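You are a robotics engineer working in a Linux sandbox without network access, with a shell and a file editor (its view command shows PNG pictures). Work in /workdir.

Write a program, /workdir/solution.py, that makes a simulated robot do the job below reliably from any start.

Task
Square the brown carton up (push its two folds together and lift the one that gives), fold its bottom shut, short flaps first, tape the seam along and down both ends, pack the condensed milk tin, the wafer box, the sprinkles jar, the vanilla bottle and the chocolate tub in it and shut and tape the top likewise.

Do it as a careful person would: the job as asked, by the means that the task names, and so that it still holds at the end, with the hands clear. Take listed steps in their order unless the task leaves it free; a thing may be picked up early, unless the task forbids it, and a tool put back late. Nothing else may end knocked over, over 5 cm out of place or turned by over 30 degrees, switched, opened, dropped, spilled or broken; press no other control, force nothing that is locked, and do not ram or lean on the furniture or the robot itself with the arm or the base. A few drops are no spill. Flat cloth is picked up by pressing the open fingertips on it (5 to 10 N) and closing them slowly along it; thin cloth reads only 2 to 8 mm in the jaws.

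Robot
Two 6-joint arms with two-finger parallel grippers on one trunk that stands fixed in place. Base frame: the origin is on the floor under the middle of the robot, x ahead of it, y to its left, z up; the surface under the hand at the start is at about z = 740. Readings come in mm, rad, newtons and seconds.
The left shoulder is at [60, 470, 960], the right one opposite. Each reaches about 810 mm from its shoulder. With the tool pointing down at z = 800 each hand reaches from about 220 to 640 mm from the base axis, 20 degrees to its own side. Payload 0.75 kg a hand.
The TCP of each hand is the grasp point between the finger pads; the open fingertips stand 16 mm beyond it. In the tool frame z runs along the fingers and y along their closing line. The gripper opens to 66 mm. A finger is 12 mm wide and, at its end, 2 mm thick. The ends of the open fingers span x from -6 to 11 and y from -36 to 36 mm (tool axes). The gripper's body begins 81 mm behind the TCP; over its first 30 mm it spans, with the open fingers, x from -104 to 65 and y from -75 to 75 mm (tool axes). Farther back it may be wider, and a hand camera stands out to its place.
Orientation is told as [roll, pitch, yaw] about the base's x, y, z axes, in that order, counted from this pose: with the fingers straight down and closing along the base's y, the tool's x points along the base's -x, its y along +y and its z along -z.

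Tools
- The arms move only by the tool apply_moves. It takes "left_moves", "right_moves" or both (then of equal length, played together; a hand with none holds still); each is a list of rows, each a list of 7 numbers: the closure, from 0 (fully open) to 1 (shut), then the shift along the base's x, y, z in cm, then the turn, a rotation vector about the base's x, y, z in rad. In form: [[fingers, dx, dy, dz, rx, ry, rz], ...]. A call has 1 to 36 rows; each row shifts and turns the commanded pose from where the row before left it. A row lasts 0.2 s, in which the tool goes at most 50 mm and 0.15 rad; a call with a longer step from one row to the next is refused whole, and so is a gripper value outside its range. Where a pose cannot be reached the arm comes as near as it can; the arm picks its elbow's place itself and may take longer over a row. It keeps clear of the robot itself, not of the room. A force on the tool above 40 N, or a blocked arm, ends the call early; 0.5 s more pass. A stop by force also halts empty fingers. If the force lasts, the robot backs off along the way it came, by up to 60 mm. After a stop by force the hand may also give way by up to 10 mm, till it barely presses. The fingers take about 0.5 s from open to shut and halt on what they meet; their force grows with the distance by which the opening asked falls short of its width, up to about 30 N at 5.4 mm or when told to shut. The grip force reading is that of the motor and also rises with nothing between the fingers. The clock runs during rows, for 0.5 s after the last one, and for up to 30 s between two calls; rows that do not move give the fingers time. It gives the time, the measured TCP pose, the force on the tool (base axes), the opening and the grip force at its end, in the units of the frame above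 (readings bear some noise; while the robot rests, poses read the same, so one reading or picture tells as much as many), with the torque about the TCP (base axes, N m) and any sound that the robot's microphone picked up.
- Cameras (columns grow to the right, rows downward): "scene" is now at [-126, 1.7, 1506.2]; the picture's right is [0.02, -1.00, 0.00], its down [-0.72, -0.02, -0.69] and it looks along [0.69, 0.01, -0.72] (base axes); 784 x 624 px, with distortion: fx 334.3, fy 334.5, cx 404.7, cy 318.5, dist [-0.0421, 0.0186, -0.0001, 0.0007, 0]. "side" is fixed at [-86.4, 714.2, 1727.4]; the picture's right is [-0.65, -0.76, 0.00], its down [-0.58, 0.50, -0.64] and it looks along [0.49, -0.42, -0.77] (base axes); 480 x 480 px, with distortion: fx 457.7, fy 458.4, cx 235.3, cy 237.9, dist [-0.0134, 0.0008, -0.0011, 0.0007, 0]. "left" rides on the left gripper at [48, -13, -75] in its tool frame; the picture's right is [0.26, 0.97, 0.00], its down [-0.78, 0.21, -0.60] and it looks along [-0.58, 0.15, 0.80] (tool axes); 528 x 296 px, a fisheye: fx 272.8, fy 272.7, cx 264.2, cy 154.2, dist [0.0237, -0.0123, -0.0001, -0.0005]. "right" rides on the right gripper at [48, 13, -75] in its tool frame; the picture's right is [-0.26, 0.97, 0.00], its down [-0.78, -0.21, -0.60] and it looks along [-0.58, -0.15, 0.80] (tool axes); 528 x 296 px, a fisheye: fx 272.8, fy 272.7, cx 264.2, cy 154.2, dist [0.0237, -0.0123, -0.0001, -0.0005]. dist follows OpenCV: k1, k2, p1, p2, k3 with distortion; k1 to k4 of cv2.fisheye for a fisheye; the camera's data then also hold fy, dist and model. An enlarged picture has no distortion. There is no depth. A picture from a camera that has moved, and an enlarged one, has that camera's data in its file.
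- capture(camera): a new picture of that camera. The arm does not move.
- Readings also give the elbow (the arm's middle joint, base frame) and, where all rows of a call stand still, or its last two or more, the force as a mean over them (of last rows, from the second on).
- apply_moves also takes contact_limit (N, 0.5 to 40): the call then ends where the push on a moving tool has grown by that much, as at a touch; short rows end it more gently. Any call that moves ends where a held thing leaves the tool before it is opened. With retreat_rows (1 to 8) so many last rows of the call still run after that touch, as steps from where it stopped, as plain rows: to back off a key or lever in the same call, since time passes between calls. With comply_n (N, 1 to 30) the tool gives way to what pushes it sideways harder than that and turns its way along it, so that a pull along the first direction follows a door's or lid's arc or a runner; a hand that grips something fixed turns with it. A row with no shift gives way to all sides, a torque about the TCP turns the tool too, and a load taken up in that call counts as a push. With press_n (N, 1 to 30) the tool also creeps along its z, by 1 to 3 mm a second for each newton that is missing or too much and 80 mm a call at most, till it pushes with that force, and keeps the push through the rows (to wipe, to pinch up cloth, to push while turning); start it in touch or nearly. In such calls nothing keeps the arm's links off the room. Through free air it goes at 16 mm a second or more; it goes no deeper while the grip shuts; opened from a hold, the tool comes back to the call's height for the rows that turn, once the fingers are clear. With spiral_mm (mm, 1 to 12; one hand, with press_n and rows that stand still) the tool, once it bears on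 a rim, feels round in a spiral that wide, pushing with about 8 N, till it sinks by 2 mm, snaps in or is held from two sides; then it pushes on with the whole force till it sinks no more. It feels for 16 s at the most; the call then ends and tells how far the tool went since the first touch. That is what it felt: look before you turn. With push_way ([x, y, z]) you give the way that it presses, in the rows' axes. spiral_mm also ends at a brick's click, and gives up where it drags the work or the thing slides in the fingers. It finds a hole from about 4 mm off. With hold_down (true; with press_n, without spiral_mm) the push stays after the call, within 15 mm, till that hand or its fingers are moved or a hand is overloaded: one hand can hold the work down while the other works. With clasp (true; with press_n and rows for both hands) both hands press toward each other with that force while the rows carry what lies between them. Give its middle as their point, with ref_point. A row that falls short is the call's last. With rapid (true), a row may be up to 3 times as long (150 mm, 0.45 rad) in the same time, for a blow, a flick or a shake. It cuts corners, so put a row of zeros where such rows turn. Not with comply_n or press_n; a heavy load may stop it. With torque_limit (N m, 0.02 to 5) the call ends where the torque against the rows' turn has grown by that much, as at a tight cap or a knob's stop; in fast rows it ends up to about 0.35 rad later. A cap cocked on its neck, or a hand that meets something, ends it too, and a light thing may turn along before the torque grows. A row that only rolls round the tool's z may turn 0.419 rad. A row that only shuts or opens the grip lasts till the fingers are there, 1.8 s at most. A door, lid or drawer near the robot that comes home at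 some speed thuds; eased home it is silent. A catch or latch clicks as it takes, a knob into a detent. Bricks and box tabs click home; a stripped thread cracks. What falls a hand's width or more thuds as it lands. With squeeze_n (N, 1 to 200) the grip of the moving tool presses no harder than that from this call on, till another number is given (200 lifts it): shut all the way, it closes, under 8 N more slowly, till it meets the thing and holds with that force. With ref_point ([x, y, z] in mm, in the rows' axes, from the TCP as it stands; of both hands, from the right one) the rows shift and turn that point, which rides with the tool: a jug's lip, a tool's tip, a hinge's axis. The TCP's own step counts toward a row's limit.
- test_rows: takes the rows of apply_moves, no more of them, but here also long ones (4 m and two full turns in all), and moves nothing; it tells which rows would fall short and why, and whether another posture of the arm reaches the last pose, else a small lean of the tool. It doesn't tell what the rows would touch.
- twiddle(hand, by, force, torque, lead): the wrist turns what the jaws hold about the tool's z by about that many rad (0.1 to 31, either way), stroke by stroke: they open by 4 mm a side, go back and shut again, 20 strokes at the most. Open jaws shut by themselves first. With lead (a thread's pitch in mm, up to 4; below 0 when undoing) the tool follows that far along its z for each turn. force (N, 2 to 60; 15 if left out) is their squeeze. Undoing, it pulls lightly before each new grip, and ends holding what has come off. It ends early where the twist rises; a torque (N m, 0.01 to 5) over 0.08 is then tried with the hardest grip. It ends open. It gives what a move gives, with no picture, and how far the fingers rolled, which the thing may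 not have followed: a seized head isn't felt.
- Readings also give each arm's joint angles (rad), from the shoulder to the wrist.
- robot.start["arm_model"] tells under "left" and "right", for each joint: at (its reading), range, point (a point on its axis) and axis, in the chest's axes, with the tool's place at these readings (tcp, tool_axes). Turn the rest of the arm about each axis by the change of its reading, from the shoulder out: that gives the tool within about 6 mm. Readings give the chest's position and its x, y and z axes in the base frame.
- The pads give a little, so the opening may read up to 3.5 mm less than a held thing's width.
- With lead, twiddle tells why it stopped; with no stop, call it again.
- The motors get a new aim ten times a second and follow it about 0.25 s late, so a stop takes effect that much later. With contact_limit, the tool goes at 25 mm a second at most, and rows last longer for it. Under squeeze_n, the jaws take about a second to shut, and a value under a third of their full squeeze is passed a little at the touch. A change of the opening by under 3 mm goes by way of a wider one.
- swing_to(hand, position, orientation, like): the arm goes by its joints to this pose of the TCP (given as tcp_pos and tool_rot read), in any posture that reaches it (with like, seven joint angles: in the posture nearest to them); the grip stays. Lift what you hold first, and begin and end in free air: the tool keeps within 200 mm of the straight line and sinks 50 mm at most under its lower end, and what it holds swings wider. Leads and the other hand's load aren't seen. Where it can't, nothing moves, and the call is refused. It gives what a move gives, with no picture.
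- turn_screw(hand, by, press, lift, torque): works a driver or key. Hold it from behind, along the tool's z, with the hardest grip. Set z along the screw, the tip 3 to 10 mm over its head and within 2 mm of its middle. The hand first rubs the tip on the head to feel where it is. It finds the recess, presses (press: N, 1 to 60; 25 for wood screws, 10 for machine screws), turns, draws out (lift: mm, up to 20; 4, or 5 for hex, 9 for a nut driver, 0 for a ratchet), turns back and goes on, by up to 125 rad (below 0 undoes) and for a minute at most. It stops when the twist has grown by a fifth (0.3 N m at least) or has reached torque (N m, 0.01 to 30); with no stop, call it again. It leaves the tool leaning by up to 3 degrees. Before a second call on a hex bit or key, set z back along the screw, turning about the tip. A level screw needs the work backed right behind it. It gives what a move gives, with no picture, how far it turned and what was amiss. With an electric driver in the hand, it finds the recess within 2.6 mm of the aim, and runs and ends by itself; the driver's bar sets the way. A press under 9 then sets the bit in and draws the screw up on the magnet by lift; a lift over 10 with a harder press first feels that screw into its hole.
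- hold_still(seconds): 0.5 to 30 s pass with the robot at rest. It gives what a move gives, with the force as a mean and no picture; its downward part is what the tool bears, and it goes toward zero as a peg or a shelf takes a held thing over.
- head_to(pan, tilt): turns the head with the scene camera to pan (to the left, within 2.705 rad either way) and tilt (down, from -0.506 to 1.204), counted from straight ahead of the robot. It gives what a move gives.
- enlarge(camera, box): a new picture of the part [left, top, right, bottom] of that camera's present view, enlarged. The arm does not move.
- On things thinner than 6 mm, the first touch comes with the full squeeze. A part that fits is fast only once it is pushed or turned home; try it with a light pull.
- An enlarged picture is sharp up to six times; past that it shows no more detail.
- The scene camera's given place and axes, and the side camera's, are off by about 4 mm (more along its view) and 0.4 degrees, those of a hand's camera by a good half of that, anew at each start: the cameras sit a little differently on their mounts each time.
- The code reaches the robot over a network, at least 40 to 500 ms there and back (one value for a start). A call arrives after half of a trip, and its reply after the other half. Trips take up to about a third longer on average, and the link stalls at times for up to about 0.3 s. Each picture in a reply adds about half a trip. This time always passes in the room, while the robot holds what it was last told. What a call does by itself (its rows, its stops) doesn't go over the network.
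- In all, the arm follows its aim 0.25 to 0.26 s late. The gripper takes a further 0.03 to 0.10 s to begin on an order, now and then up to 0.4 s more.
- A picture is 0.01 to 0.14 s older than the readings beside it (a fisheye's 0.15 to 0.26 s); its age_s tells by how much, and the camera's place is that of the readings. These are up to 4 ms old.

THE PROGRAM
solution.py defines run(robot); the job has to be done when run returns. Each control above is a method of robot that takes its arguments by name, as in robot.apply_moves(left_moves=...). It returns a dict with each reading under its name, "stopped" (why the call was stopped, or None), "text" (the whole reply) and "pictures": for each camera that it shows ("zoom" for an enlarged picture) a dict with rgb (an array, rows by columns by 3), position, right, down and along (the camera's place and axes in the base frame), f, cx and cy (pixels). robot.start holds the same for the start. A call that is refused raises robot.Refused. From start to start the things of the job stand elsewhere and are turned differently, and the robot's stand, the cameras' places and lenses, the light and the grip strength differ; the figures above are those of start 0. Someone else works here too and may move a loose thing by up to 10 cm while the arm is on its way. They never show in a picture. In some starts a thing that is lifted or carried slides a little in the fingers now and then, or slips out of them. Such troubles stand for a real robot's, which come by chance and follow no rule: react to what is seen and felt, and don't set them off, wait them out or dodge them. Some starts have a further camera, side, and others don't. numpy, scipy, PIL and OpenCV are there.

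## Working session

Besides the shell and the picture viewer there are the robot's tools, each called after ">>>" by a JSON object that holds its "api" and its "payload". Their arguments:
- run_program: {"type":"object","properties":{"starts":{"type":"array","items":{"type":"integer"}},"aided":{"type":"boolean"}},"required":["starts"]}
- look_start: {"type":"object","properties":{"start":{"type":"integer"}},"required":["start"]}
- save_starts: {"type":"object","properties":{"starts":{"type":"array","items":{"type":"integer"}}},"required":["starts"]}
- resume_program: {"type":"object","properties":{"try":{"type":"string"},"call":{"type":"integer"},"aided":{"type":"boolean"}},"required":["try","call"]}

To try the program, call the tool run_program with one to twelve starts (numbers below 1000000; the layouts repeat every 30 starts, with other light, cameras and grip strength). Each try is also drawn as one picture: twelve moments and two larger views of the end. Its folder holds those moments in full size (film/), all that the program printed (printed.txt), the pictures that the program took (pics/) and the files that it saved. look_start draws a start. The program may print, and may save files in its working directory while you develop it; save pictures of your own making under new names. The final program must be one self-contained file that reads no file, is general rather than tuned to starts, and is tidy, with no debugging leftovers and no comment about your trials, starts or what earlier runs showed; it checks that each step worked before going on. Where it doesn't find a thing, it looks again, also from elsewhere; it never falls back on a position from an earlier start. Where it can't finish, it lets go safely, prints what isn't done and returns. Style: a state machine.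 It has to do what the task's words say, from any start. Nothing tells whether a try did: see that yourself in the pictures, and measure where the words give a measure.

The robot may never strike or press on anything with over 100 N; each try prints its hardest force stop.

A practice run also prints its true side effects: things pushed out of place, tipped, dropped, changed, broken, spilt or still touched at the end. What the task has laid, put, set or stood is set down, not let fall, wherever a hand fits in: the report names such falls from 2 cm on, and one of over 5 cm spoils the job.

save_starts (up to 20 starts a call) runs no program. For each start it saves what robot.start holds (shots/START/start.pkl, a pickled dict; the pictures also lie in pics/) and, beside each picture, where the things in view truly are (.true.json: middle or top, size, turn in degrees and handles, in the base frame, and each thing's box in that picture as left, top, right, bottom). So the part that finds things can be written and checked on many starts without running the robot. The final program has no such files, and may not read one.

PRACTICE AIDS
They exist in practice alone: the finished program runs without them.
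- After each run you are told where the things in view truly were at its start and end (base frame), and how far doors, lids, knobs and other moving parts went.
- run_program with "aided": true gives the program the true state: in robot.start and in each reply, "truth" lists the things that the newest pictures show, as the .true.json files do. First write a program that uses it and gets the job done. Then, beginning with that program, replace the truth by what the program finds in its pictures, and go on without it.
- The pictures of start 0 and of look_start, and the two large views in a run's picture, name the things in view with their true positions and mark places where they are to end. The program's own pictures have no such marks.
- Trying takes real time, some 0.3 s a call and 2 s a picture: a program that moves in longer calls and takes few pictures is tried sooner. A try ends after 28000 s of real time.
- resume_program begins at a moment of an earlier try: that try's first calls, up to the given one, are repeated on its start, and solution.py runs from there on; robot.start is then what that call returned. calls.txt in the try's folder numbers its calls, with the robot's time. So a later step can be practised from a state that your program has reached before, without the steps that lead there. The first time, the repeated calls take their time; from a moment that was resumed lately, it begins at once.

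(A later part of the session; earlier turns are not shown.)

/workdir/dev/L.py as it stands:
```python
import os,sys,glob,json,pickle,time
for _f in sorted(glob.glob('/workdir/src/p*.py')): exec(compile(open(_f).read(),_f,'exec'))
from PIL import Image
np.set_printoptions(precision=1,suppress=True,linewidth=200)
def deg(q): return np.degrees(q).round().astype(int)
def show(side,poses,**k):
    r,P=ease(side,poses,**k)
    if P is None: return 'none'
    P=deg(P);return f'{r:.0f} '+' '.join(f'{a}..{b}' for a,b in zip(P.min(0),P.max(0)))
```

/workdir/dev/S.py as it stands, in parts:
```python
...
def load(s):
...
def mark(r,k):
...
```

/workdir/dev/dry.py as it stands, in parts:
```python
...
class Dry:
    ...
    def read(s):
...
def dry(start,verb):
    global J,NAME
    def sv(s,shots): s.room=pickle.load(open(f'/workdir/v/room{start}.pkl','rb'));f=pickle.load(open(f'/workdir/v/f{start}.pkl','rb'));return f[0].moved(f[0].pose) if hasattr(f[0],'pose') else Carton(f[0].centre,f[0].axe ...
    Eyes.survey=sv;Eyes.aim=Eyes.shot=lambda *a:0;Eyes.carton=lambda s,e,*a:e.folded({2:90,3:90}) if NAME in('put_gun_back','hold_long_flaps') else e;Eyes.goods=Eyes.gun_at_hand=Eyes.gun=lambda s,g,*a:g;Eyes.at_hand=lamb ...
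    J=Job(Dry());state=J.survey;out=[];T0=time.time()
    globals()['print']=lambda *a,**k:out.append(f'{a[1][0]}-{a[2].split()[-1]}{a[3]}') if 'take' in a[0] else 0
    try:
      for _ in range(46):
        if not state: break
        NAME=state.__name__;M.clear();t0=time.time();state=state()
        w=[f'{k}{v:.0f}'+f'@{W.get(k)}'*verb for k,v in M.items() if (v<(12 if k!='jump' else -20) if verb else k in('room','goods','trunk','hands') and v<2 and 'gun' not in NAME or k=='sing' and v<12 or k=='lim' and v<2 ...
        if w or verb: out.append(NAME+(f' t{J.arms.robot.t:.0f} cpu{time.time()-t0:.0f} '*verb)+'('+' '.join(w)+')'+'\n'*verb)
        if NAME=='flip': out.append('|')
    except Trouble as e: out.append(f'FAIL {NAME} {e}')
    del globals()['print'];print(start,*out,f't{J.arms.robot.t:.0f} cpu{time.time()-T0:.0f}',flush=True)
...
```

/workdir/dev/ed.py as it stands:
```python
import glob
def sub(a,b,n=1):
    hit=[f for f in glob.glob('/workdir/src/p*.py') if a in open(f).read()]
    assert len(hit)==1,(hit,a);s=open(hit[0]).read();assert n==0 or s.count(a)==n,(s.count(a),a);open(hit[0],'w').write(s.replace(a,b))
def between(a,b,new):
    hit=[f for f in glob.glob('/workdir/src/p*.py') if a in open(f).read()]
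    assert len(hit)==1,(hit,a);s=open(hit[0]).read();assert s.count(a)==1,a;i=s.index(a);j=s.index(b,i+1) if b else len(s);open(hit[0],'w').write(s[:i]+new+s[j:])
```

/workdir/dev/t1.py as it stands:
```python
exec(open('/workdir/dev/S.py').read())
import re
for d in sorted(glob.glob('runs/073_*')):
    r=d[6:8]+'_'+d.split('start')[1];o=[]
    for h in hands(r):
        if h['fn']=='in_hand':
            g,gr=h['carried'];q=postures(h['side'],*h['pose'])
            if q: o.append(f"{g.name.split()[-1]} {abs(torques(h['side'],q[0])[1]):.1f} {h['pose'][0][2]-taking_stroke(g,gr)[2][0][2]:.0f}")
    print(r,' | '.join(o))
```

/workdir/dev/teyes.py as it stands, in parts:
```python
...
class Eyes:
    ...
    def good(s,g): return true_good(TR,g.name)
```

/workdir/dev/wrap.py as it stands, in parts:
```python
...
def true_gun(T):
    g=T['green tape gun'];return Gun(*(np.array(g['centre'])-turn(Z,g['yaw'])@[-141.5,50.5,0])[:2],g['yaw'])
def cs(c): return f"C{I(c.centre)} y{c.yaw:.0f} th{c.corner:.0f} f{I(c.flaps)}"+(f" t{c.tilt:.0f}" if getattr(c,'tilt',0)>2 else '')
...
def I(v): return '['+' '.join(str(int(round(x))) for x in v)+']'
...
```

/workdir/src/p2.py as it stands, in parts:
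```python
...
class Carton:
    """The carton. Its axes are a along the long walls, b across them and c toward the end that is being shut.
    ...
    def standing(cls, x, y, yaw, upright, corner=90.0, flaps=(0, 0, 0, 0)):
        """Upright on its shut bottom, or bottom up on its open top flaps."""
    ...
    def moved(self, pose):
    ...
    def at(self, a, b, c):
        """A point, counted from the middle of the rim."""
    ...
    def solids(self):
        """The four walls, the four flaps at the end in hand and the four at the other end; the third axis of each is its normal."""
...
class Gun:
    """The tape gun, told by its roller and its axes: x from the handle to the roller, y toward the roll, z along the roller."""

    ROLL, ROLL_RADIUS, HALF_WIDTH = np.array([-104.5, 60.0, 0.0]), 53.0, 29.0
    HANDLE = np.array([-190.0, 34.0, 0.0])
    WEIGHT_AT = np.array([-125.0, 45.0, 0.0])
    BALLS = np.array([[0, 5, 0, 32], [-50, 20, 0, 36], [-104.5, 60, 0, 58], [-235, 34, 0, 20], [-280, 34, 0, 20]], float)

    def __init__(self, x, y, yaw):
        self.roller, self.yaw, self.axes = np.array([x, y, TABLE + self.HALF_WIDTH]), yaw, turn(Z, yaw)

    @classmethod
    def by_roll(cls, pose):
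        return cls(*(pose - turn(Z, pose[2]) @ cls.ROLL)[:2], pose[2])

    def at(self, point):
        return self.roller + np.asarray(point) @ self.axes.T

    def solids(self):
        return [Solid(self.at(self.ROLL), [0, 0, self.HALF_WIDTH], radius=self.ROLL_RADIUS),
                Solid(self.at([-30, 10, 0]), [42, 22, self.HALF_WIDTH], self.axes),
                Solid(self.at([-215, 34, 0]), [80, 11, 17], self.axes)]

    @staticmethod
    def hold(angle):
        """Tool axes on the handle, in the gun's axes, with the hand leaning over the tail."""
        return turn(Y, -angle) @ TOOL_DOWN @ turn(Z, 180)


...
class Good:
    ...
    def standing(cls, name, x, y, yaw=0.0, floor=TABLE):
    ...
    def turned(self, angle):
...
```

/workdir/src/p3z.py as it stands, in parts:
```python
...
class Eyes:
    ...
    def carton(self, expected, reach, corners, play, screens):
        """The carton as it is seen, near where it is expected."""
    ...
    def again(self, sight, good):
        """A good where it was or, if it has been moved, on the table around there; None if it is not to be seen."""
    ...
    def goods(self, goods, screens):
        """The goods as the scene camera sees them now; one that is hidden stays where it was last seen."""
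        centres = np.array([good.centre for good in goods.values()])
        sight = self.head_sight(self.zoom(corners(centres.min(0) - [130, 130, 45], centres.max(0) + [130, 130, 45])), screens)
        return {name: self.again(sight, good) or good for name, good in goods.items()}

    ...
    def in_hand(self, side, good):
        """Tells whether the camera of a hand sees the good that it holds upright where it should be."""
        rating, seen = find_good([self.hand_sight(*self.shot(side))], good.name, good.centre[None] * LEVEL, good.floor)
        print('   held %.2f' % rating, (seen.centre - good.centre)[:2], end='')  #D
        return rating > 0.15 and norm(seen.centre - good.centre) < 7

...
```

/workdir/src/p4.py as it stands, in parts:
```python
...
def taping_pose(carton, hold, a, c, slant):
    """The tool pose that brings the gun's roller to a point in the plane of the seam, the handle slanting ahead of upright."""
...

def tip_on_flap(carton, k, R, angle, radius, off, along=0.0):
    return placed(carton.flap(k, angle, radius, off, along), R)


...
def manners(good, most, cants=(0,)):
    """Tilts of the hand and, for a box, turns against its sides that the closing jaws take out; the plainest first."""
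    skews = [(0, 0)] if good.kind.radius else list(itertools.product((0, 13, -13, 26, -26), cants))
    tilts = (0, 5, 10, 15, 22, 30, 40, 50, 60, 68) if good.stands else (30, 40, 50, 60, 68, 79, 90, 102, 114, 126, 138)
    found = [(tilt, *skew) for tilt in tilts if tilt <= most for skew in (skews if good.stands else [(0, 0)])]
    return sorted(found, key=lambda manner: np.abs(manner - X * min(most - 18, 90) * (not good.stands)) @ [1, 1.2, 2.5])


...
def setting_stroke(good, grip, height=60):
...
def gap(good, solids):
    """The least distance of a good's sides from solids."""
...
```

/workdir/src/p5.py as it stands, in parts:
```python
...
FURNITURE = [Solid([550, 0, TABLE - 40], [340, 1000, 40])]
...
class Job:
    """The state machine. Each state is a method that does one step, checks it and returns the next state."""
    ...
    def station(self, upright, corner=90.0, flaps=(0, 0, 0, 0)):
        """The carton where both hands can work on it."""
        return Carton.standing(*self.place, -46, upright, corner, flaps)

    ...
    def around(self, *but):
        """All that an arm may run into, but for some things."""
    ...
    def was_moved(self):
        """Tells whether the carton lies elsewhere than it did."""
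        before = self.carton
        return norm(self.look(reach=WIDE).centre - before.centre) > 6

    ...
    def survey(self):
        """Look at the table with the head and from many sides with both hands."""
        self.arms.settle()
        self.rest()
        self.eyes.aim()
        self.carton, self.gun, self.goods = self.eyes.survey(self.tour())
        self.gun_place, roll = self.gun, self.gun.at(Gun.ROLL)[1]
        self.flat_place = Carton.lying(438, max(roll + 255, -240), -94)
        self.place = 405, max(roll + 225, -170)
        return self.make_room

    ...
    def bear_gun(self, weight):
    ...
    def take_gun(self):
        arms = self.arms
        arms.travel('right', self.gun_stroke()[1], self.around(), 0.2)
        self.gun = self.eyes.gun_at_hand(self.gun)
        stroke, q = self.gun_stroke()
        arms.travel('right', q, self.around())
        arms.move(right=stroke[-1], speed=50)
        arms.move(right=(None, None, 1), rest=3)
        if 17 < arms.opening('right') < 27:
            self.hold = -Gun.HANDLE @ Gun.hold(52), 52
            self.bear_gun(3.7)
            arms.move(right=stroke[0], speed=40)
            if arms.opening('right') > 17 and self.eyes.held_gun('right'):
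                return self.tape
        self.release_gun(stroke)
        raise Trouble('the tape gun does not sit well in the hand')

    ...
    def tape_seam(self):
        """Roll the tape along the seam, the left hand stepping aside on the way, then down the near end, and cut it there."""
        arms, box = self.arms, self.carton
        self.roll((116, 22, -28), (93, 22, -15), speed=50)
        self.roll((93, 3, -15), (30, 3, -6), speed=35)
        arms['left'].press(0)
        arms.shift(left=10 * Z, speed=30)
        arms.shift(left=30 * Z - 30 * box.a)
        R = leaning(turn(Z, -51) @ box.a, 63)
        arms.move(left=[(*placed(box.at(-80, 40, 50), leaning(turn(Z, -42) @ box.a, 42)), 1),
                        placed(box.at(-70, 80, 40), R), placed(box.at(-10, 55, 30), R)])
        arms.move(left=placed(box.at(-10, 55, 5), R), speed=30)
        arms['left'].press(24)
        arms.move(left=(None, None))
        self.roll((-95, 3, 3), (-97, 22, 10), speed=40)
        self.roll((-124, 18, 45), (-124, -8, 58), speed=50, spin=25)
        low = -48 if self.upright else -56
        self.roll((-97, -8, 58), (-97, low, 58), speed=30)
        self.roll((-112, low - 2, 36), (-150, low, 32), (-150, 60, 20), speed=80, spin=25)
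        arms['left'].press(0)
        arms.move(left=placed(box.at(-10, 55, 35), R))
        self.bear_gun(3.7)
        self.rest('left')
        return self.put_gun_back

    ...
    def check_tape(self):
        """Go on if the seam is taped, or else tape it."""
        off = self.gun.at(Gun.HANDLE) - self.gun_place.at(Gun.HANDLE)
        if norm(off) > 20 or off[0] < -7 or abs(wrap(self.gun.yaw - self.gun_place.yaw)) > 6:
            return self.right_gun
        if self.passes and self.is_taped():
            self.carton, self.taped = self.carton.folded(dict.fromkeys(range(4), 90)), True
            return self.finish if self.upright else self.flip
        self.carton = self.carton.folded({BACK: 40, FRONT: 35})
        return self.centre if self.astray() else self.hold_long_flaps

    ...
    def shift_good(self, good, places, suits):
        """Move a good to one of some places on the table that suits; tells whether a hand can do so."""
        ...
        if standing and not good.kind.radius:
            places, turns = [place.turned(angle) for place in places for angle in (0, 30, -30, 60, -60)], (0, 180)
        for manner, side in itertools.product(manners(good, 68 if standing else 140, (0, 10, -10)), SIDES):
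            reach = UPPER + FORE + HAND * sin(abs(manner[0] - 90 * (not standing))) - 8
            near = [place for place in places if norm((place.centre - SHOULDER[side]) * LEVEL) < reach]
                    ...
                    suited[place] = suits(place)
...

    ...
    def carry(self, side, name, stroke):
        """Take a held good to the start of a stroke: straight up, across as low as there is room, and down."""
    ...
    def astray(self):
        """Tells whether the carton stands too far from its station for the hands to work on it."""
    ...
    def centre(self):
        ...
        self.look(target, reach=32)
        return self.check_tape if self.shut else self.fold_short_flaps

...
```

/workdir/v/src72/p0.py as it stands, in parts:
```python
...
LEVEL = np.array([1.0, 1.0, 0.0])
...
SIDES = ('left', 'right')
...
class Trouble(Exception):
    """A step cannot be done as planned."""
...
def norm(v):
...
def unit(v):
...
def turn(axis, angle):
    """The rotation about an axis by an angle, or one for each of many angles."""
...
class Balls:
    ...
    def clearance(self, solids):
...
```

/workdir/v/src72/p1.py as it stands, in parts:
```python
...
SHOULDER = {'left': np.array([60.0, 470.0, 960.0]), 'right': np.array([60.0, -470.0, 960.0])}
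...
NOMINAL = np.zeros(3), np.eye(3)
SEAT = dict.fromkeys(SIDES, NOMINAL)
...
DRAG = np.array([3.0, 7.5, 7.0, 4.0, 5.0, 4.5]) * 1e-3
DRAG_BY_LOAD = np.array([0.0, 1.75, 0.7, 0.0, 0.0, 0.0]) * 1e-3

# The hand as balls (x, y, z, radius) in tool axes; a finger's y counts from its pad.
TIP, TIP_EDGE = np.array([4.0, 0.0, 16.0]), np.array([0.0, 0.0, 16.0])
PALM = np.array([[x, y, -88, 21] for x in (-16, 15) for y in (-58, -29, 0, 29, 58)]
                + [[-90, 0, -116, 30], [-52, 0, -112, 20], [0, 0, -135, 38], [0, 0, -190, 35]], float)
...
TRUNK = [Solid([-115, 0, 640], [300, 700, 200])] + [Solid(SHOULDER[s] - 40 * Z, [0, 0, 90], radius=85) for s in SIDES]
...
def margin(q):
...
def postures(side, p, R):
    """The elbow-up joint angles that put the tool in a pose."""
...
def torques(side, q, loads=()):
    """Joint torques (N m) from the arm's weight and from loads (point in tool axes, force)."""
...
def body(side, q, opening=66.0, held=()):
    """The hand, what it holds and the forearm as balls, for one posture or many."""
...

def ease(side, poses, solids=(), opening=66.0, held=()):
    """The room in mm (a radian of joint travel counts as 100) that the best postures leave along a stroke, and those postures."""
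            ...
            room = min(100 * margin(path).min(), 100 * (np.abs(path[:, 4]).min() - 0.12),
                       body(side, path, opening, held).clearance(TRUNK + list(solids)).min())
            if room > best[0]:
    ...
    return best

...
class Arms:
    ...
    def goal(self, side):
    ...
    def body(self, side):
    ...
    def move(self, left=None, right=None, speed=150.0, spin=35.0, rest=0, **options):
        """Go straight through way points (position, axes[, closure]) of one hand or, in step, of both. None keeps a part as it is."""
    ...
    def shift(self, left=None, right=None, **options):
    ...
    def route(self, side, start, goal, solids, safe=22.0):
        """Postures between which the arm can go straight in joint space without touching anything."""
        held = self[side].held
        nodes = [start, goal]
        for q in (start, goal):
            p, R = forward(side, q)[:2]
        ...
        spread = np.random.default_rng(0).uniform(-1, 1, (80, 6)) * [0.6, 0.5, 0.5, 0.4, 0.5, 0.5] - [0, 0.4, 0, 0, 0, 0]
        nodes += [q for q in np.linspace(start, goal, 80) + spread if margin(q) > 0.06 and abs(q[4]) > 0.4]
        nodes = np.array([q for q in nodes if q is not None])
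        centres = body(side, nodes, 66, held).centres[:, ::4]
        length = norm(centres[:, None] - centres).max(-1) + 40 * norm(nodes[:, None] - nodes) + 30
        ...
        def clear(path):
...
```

```bash
cd /workdir && sed -i "s/if h\['fn'\]=='in_hand':/if h['carried']:/" dev/t1.py && python3 dev/t1.py
```

```text
73_14 box 10.5 3 | tin 7.6 -1 | jar 7.9 1
73_16 box 11.0 4 | jar 10.5 1 | tin 9.4 1 | tin 10.6 1 | tub 10.7 3 | tub 10.8 1 | bottle 10.7 3 | bottle 10.6 3
73_17 jar 9.5 0 | tin 10.7 0 | tub 9.3 1 | tin 10.4 1 | jar 10.8 1 | tin 9.6 -1 | tin 10.5 -3 | box 10.6 2 | box 10.4 3 | bottle 10.6 -0 | bottle 10.6 1 | bottle 10.0 1 | tub 8.3 2 | tub 10.4 3
73_19 tin 7.3 -1 | bottle 10.6 2 | tin 10.2 -3 | tin 10.3 -1 | bottle 10.6 2 | box 10.7 1 | box 10.8 1 | jar 10.9 4 | jar 10.8 4 | tub 9.9 1 | tub 10.8 1
73_20 tin 10.0 -5 | jar 7.8 -0 | box 10.9 4 | tin 10.6 -3 | tin 10.7 -3
73_22 jar 8.7 1 | tin 7.4 -3 | tin 10.7 -2 | box 10.8 1 | box 10.8 1 | jar 9.3 -1 | jar 10.8 4 | bottle 10.5 0 | bottle 10.5 2 | bottle 10.7 3 | tub 9.5 2 | tub 10.8 6
73_24 tin 9.1 -0 | box 10.4 2 | tin 10.5 -1 | jar 8.9 1 | jar 10.8 2 | bottle 10.4 4 | bottle 10.4 3 | bottle 10.6 2 | bottle 10.6 3 | box 5.9 0 | box 10.9 4 | tub 10.1 4 | tub 10.8 4
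73_25 box 7.5 1 | tin 8.9 -2 | box 10.8 8 | tin 8.4 -2 | tin 10.8 4 | jar 9.8 1 | jar 11.0 3 | bottle 10.8 0 | bottle 10.7 3 | bottle 10.6 6 | tub 10.7 4 | tub 11.0 5
```

```bash
cd /workdir && cat > dev/t1.py <<'E'
exec(open('/workdir/dev/S.py').read())
SEAT.update(dict.fromkeys(SIDES,NOMINAL))
keys=[(130,35,-35),(140,10,-40),(135,-50,-42),(95,-50,-42),(95,-4,-42),(116,22,-28),(93,3,-15),(30,3,-6),(-95,3,3),(-124,18,45),(-124,-8,58),(-97,-56,58),(-112,-58,36),(-150,-56,32),(-150,60,20)]
w=(Gun.WEIGHT_AT-Gun.HANDLE)@Gun.hold(52)
for up in (0,1):
  for x,y in ((402,-170),(402,-121),(390,-185)):
    o=[]
    for yaw in (-54,-52,-50,-48,-46,-44,-42):
        b=Carton.standing(x,y,yaw,up);m=[];T=[]
        for ang in (50,57):
            hold=(-Gun.HANDLE@Gun.hold(ang),ang);P=[taping_pose(b,hold,*k) for k in keys];r,path=ease('right',P)
            m.append(r);T.append(max(torques('right',q,[(w,-3.7*Z)])[1] for q in path) if path is not None else 0)
        o.append(f'{yaw}:{min(m):.0f}/{max(T):.2f}')
    print(up,x,y,*o)
E
python3 dev/t1.py
```

```text
0 402 -170 -54:32/11.71 -52:39/11.41 -50:44/11.11 -48:47/11.12 -46:40/11.40 -44:23/11.71 -42:-inf/11.60
0 402 -121 -54:-inf/0.00 -52:-inf/0.00 -50:-inf/12.02 -48:-inf/11.71 -46:31/11.85 -44:28/11.74 -42:-inf/11.65
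0 390 -185 -54:37/11.26 -52:41/10.98 -50:44/10.70 -48:48/10.84 -46:47/11.11 -44:39/11.38 -42:21/11.69
1 402 -170 -54:35/11.72 -52:41/11.46 -50:46/11.20 -48:46/11.25 -46:43/11.51 -44:38/11.76 -42:33/12.01
1 402 -121 -54:-inf/12.59 -52:-inf/12.31 -50:16/12.43 -48:27/12.14 -46:34/11.86 -44:40/11.80 -42:34/12.07
1 390 -185 -54:42/11.32 -52:46/11.07 -50:46/10.81 -48:46/10.98 -46:46/11.23 -44:43/11.48 -42:38/11.73
```

```bash
cd /workdir && cat > dev/t2.py <<'E'
exec(open('/workdir/dev/t1.py').read().split('for up in')[0])
keys.insert(9,(-97,22,10))
for up in (0,1):
  for ang in (50,57):
    b=Carton.standing(402,-121,-47,up);hold=(-Gun.HANDLE@Gun.hold(ang),ang)
    print(up,ang,*[f"{k}:{max([torques('right',q,[(w,-3.7*Z)])[1] for q in postures('right',*P)],default=0):.1f}/{norm(P[0]-200*P[1][:,2]-SHOULDER['right']):.0f}".replace(' ','') for k in keys[2:] for P in [taping_pose(b,hold,*k)]])
import json
for s in range(30):
    d=json.load(open(f'/workdir/shots/{s}/pics/000_scene.true.json'));T={t['name']:t for t in (d if isinstance(d,list) else d['things'])}
    if 'green tape gun' in T: print(s,I(true_gun(T).at(Gun.ROLL)[:2]),end=' ')
E
python3 dev/t2.py
```

```text
0 50 (135,-50,-42):10.9/534 (95,-50,-42):10.3/507 (95,-4,-42):10.2/522 (116,22,-28):9.7/534 (93,3,-15):8.7/500 (30,3,-6):7.8/477 (-95,3,3):8.0/486 (-97,22,10):8.2/509 (-124,18,45):10.7/569 (-124,-8,58):11.6/576 (-97,-56,58):11.2/544 (-112,-58,36):9.9/515 (-150,-56,32):10.2/530 (-150,60,20):9.5/569
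0 57 (135,-50,-42):11.3/557 (95,-50,-42):10.7/530 (95,-4,-42):10.6/546 (116,22,-28):10.1/557 (93,3,-15):9.0/524 (30,3,-6):8.2/502 (-95,3,3):8.3/510 (-97,22,10):8.6/533 (-124,18,45):11.2/592 (-124,-8,58):12.0/599 (-97,-56,58):11.5/567 (-112,-58,36):10.3/538 (-150,-56,32):10.6/553 (-150,60,20):10.1/592
1 50 (135,-50,-42):11.1/518 (95,-50,-42):10.5/490 (95,-4,-42):10.4/499 (116,22,-28):9.8/499 (93,3,-15):8.7/460 (30,3,-6):7.9/433 (-95,3,3):8.0/442 (-97,22,10):8.2/464 (-124,18,45):10.8/540 (-124,-8,58):11.6/558 (-97,-56,58):11.3/532 (-112,-58,36):10.1/490 (-150,-56,32):10.4/504 (-150,60,20):9.4/525
1 57 (135,-50,-42):11.4/540 (95,-50,-42):10.8/513 (95,-4,-42):10.7/522 (116,22,-28):10.1/522 (93,3,-15):9.1/484 (30,3,-6):8.2/457 (-95,3,3):8.3/466 (-97,22,10):8.6/488 (-124,18,45):11.1/563 (-124,-8,58):12.0/582 (-97,-56,58):11.6/555 (-112,-58,36):10.4/512 (-150,-56,32):10.7/527 (-150,60,20):9.8/548
```

```bash
cd /workdir && cp -r src v/src73 && python3 - <<'E'
exec(open('dev/ed.py').read())
sub("before.centre) > 6","before.centre) > 12")
sub("""        return {name: self.again(sight, good) or good for name, good in goods.items()}""",
"""        seen = {name: self.again(sight, good) or good for name, good in goods.items()}
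        return {name: seen[name] if norm(seen[name].centre - good.centre) > 12 else good for name, good in goods.items()}""")
sub('''"""The goods as the scene camera sees them now; one that is hidden stays where it was last seen."""''','''"""The goods as the scene camera sees them now; one that is hidden or has not been moved stays as it was last seen."""''')
sub("norm(seen.centre - good.centre) < 7","norm(seen.centre - good.centre) < (7 if good.kind.radius else 12)")
sub("(0, 13, -13, 26, -26), cants","(0, 13, -13, 26, -26, 35, -35), cants")
sub("""            places, turns = [place.turned(angle) for place in places for angle in (0, 30, -30, 60, -60)], (0, 180)
""","""            places, turns = [place.turned(angle) for place in places for angle in (0, 30, -30, 60, -60)], (0, 180)
        places = [place for place in places if gap(place, solids[len(FURNITURE):]) > 6]
""")
sub("def ease(side, poses, solids=(), opening=66.0, held=()):","def ease(side, poses, solids=(), opening=66.0):")
sub("body(side, path, opening, held).clearance(TRUNK + list(solids))","body(side, path, opening).clearance(TRUNK + list(solids))")
sub("(-124, 18, 45), (-124, -8, 58), speed=50","(-124, 18, 45), (-123, -8, 52), speed=50")
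sub("""        self.place = 405, max(roll + 225, -170)
""","""        y = max(roll + 225, -170)
        self.place = 368 - y / 5, y
""")
sub("*self.place, -46, upright","*self.place, -46.5, upright")
sub("""def tip_on_flap(""",'''def taping_strain(carton):
    """The greatest torque (N m) that the right shoulder has to bear when the gun is at either end of the seam."""
    hold, load = (-Gun.HANDLE @ Gun.hold(56), 56), ((Gun.WEIGHT_AT - Gun.HANDLE) @ Gun.hold(56), -Gun.WEIGHT * Z)
    return max(max((torques('right', q, [load])[1] for q in postures('right', *taping_pose(carton, hold, *key))), default=np.inf)
               for key in ((135, -48, -42), (-123, -8, 52)))


def tip_on_flap(''')
sub("    WEIGHT_AT = np.array([-125.0, 45.0, 0.0])","    WEIGHT, WEIGHT_AT = 3.7, np.array([-125.0, 45.0, 0.0])")
sub("self.bear_gun(3.7)","self.bear_gun(Gun.WEIGHT)",0)
sub("""        return self.centre if self.astray() else self.hold_long_flaps""","""        return self.centre if self.astray() or taping_strain(self.carton) > SHOULDER_TORQUE else self.hold_long_flaps""")
sub("""        return self.check_tape if self.shut else self.fold_short_flaps""","""        return self.centre if self.astray() else self.hold_long_flaps if self.shut else self.fold_short_flaps""")
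sub("""DRAG_BY_LOAD = np.array([0.0, 1.75, 0.7, 0.0, 0.0, 0.0]) * 1e-3
""","""DRAG_BY_LOAD = np.array([0.0, 1.75, 0.7, 0.0, 0.0, 0.0]) * 1e-3

# The torque (N m) that a shoulder lifts with some to spare.
SHOULDER_TORQUE = 11.7
""")
E
cat > dev/t2.py <<'E'
exec(open('/workdir/dev/S.py').read())
import re
for d in sorted(glob.glob('runs/07[13]_*')):
    r=d[6:8]+'_'+d.split('start')[1];ms=sorted(glob.glob(d+'/m[0-9]*.pkl'));o=[]
    for k,f in enumerate(ms[:-2]):
        if 'hold_long' in f:
            a=mark(r,k).carton;b=mark(r,k+1).carton;o.append(f"{I(a.pose)} {taping_strain(a):.1f} -> {I(b.pose-a.pose)} {taping_strain(b):.1f}")
    print(r,' | '.join(o))
E
python3 dev/t2.py
```

```text
71_1 [410 -168 -44] 11.8 -> [-2 -2 -1] 11.6 | [406 -164 -46] 11.6 -> [0 1 2] 11.8
71_18 [414 -170 -46] 11.7 -> [-1 -3 0] 11.7 | [402 -167 -45] 11.6 -> [4 4 3] 12.1
71_21 [405 -166 -48] 11.2 -> [0 -2 -1] 11.1 | [403 -169 -48] 11.3 -> [1 0 2] 11.5
71_23 [406 -171 -48] 11.3 -> [0 -3 0] 11.2 | [408 -174 -47] 11.3 -> [0 -4 0] 11.3 | [410 -178 -48] 11.4 -> [0 -4 0] 11.3 | [412 -182 -48] 11.4 -> [0 -3 0] 11.4 | [413 -186 -48] 11.4 -> [1 -3 0] 11.4
71_29 [409 -170 -45] 11.6 -> [0 -1 -1] 11.5 | [403 -167 -47] 11.3 -> [2 1 1] 11.5
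71_4 [404 -166 -47] 11.3 -> [1 -1 0] 11.3 | [404 -166 -46] 11.5 -> [-1 0 1] 11.6
71_9 [406 -167 -48] 11.2 -> [1 -2 0] 11.2 | [403 -164 -47] 11.3 -> [3 2 2] 11.7
73_14 
73_16 [409 -161 -49] 11.1 -> [1 -1 0] 11.1
73_17 [409 -170 -47] 11.4 -> [-1 -4 0] 11.3 | [402 -166 -44] 11.7 -> [4 0 3] 12.1 | [407 -166 -42] 12.1 -> [0 0 1] 12.3 | [398 -181 -49] 11.0 -> [0 0 1] 11.2 | [398 -183 -47] 11.2 -> [4 -4 0] 11.2
73_19 [404 -166 -48] 11.2 -> [2 0 -1] 11.1 | [402 -171 -45] 11.6 -> [2 2 2] 11.8 | [404 -169 -44] 11.8 -> [0 0 0] 11.9
73_20 [405 -173 -46] 11.4 -> [1 -2 0] 11.5
73_22 [408 -126 -47] 11.4 -> [1 -1 0] 11.4 | [405 -120 -45] 11.7 -> [2 0 1] 11.9
73_24 [406 -134 -46] 11.5 -> [1 -2 0] 11.5 | [400 -131 -45] 11.5 -> [2 1 2] 11.8
73_25 [408 -129 -46] 11.6 -> [-1 -3 -1] 11.5 | [408 -127 -47] 11.5 -> [3 1 2] 11.8
```

```bash
cd /workdir && python3 - <<'E'
exec(open('dev/ed.py').read())
sub("*self.place, -46.5, upright","*self.place, -48 if upright else -46, upright")
sub("SHOULDER_TORQUE = 11.7","SHOULDER_TORQUE = 11.95")
sub("# The torque (N m) that a shoulder lifts with some to spare.","# The greatest torque (N m) that a shoulder lifts.")
sub("""        return self.centre if self.astray() or taping_strain(self.carton) > SHOULDER_TORQUE else""","""        held_down = self.carton.moved(self.carton.pose + self.upright * np.array([3, 1, 2.5]))
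        return self.centre if self.astray() or taping_strain(held_down) > SHOULDER_TORQUE else""")
E
sed -i "s/or 'tau' in k and v<7)/or 'tau' in k and v<7 and NAME not in('pack','make_room'))/" dev/dry.py; dev/par dev/dry.py
```

```text
1 l-jar0 l-tin0 | l-tin0 r-tin15 l-box15 r-box10 l-jar0 r-jar10 l-bottle0 r-bottle10 l-tub15 r-tub5 fold_short_flaps(lim2) t739 cpu11
2 l-bottle22 l-tin0 | r-bottle5 l-tin0 r-tin5 l-jar0 r-jar10 l-tub22 r-tub5 l-box15 pack(room1) r-box0 fold_short_flaps(lim2) tape(room1) t746 cpu31
4 l-jar0 l-box5 | r-jar10 l-tin40 r-tin5 pack(lim2) l-box5 r-box10 l-bottle0 r-bottle10 l-tub40 r-tub5 fold_short_flaps(lim2) t745 cpu12
8 | r-tin10 l-box5 r-box0 l-jar0 r-jar10 l-bottle0 r-bottle10 l-tub10 r-tub5 fold_short_flaps(lim2) t715 cpu9
9 l-tin0 l-bottle0 | r-tin5 l-box15 r-box0 l-jar0 r-jar10 l-bottle0 r-bottle10 l-tub0 r-tub5 fold_short_flaps(lim2) t745 cpu9
13 l-bottle0 flip(trunk-2) | r-bottle10 l-box40 r-box10 l-jar0 r-jar10 l-tin0 r-tin10 l-tub0 r-tub5 t706 cpu37
15 l-bottle0 l-tin5 | r-tin5 r-bottle15 l-box0 r-box10 l-jar0 r-jar10 l-tub22 r-tub5 fold_short_flaps(lim2) t697 cpu10
18 l-bottle0 l-box40 | r-bottle5 l-tin0 r-tin5 l-box30 r-box10 l-jar5 r-jar10 l-tub0 r-tub5 fold_short_flaps(lim2) t737 cpu11
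19 r-tin0 l-bottle5 tape(lim1) | r-tin5 r-bottle10 l-box10 r-box0 l-jar22 r-jar10 l-tub0 r-tub5 fold_short_flaps(lim2) t713 cpu10
21 l-box0 flip(room2) | r-box10 l-tin0 r-tin5 l-jar0 r-jar10 l-bottle0 r-bottle10 l-tub50 r-tub5 fold_short_flaps(lim2) t738 cpu11
23 l-jar10 r-box30 l-tin0 l-bottle5 | r-bottle5 l-tin0 r-tin5 l-jar0 r-jar10 l-box40 r-box0 l-tub22 r-tub5 fold_short_flaps(lim2) t794 cpu34
29 r-bottle22 l-jar0 | r-bottle10 l-tin0 r-tin5 l-box30 r-box0 l-jar0 r-jar10 l-tub0 r-tub5 fold_short_flaps(lim2) tape(room1) t737 cpu9
```

```bash
cd /workdir && sed -n 264,283p src/p5.py; python3 dev/dry.py 8 | grep -E 'fold_short|flip'; python3 dev/dry.py 13 | grep -E 'flip'; python3 dev/dry.py 19 | grep -E '^ ?tape '
```

```text
    def fold_short_flaps(self):
        """Push both short flaps down at once, and end with a finger of the right hand on each."""
        arms, box = self.arms, self.carton
        near, far = np.linspace(np.minimum(box.flaps[:2], 65) - 5, [92, 76], 7).T
        left = [(near[0], 100, 40), (near[0], 50, 25)] + [(angle, 55 - angle / 6, 5) for angle in near]
        left = [tip_on_flap(box, NEAR, leaning(box.a, 60), *key) for key in left]
        R = leaning(box.b, 8)
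        right = [(far[0], 100, 32), (far[0], 58, 17)] + [(angle, np.interp(angle, [50, 76], [56, 63]), 2) for angle in far]
        right = [finger(box.flap(FAR, *key, -20), R, box.a) for key in right]
        self.begin_both({'left': left, 'right': right}, 0)
        arms.move(left=left[1], right=right[1])
        arms.move(left=left[2:], right=right[2:], speed=45)
        box = self.look(flaps={NEAR: (60, 110), FAR: (70, 85)})
        arms.move(right=[placed(box.at(0, -20, height), R) for height in (7, -18)], speed=45)
        arms.move(left=[placed(box.at(-70, 0, 25), left[0][1]), placed(box.at(-135, 0, 100), left[0][1])])
        self.look(flaps={NEAR: (70, 115), FAR: (70, 115)}, corners=SQUARE)
        return self.fold_long_flaps

    def fold_long_flaps(self):
        """Fold the back flap over the short ones, hold it there and fold the front flap."""
 fold_short_flaps t143 cpu0 ()
 flip t278 cpu0 (trunk5@477:0/4)
 fold_short_flaps t599 cpu0 (lim2@73:1/24)
 flip t298 cpu0 (trunk-2@477:0/4)
 tape t239 cpu0 (lim1@56:0/23)
 tape t657 cpu0 (taur10@366:6/8)
```

```bash
cd /workdir && python3 - <<'E'
exec(open('dev/ed.py').read())
sub("368 - y / 5, y","381 - y / 8, y")
sub("""        nodes += [q for q in np.linspace(start, goal, 80) + spread if margin(q) > 0.06 and abs(q[4]) > 0.4]
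        nodes = np.array([q for q in nodes if q is not None])
""","""        nodes += [q for q in np.linspace(start, goal, 80) + spread if abs(q[4]) > 0.4]
        nodes = np.array([start, goal] + [q for q in nodes if q is not None and margin(q) > 0.06])
""")
sub("""        held = self[side].held
        nodes = [start, goal]
""","""        held, nodes = self[side].held, []
""")
E
cat > dev/lie.py <<'E'
_sd=Job.set_down;DONE=[]
def set_down(J,side,place,grip,height,opening):
    k=int(abs(J.arms.robot.start['left_tcp_pos'][1]))
    if CUR[0]=='pack' and height<100 and not DONE and place.kind.radius and k%2==0 and len(J.packed)>=k//2%3:
        DONE.append(1);A=J.arms;J.carry(side,place.name,setting_stroke(place,grip,height));p,R=A.goal(side)
        for d in (0,40,-40,80,-80):
            w=turn(Z,d)@unit((p-SHOULDER[side])*LEVEL);P=(p-10*w-18*Z,turn(np.cross(w,Z),45)@R)
            if ease(side,[(p,R),P],J.around(place.name))[0]>0:
                A.move(**{side:P});A.move(**{side:(None,None,0)},rest=2);A.shift(**{side:80*Z});A.move(**{side:(None,None,1)},rest=2)
                raise Trouble('laid down '+place.name)
        DONE.clear()
    return _sd(J,side,place,grip,height,opening)
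Job.set_down=set_down
E
dev/par dev/dry.py | grep -E '\(|FAIL'; dev/mk "SNAP=('finish',)@lie.py"
```

```text
2 l-bottle22 l-tin0 | r-bottle5 l-tin0 r-tin5 l-jar0 r-jar10 l-tub22 r-tub5 l-box15 pack(room1) r-box0 tape(room0) t746 cpu27
13 l-bottle0 flip(trunk1) | r-bottle10 l-box40 r-box10 l-jar0 r-jar10 l-tub0 r-tub5 l-tin0 r-tin10 t706 cpu46
21 l-box0 flip(room1) | r-box10 l-tin0 r-tin5 l-jar0 r-jar10 l-bottle0 r-bottle10 l-tub50 r-tub5 t738 cpu10
29 r-bottle22 l-jar0 | r-bottle10 l-tin0 r-tin5 l-box30 r-box0 l-jar0 r-jar10 l-tub0 r-tub5 tape(room0) t737 cpu10
```

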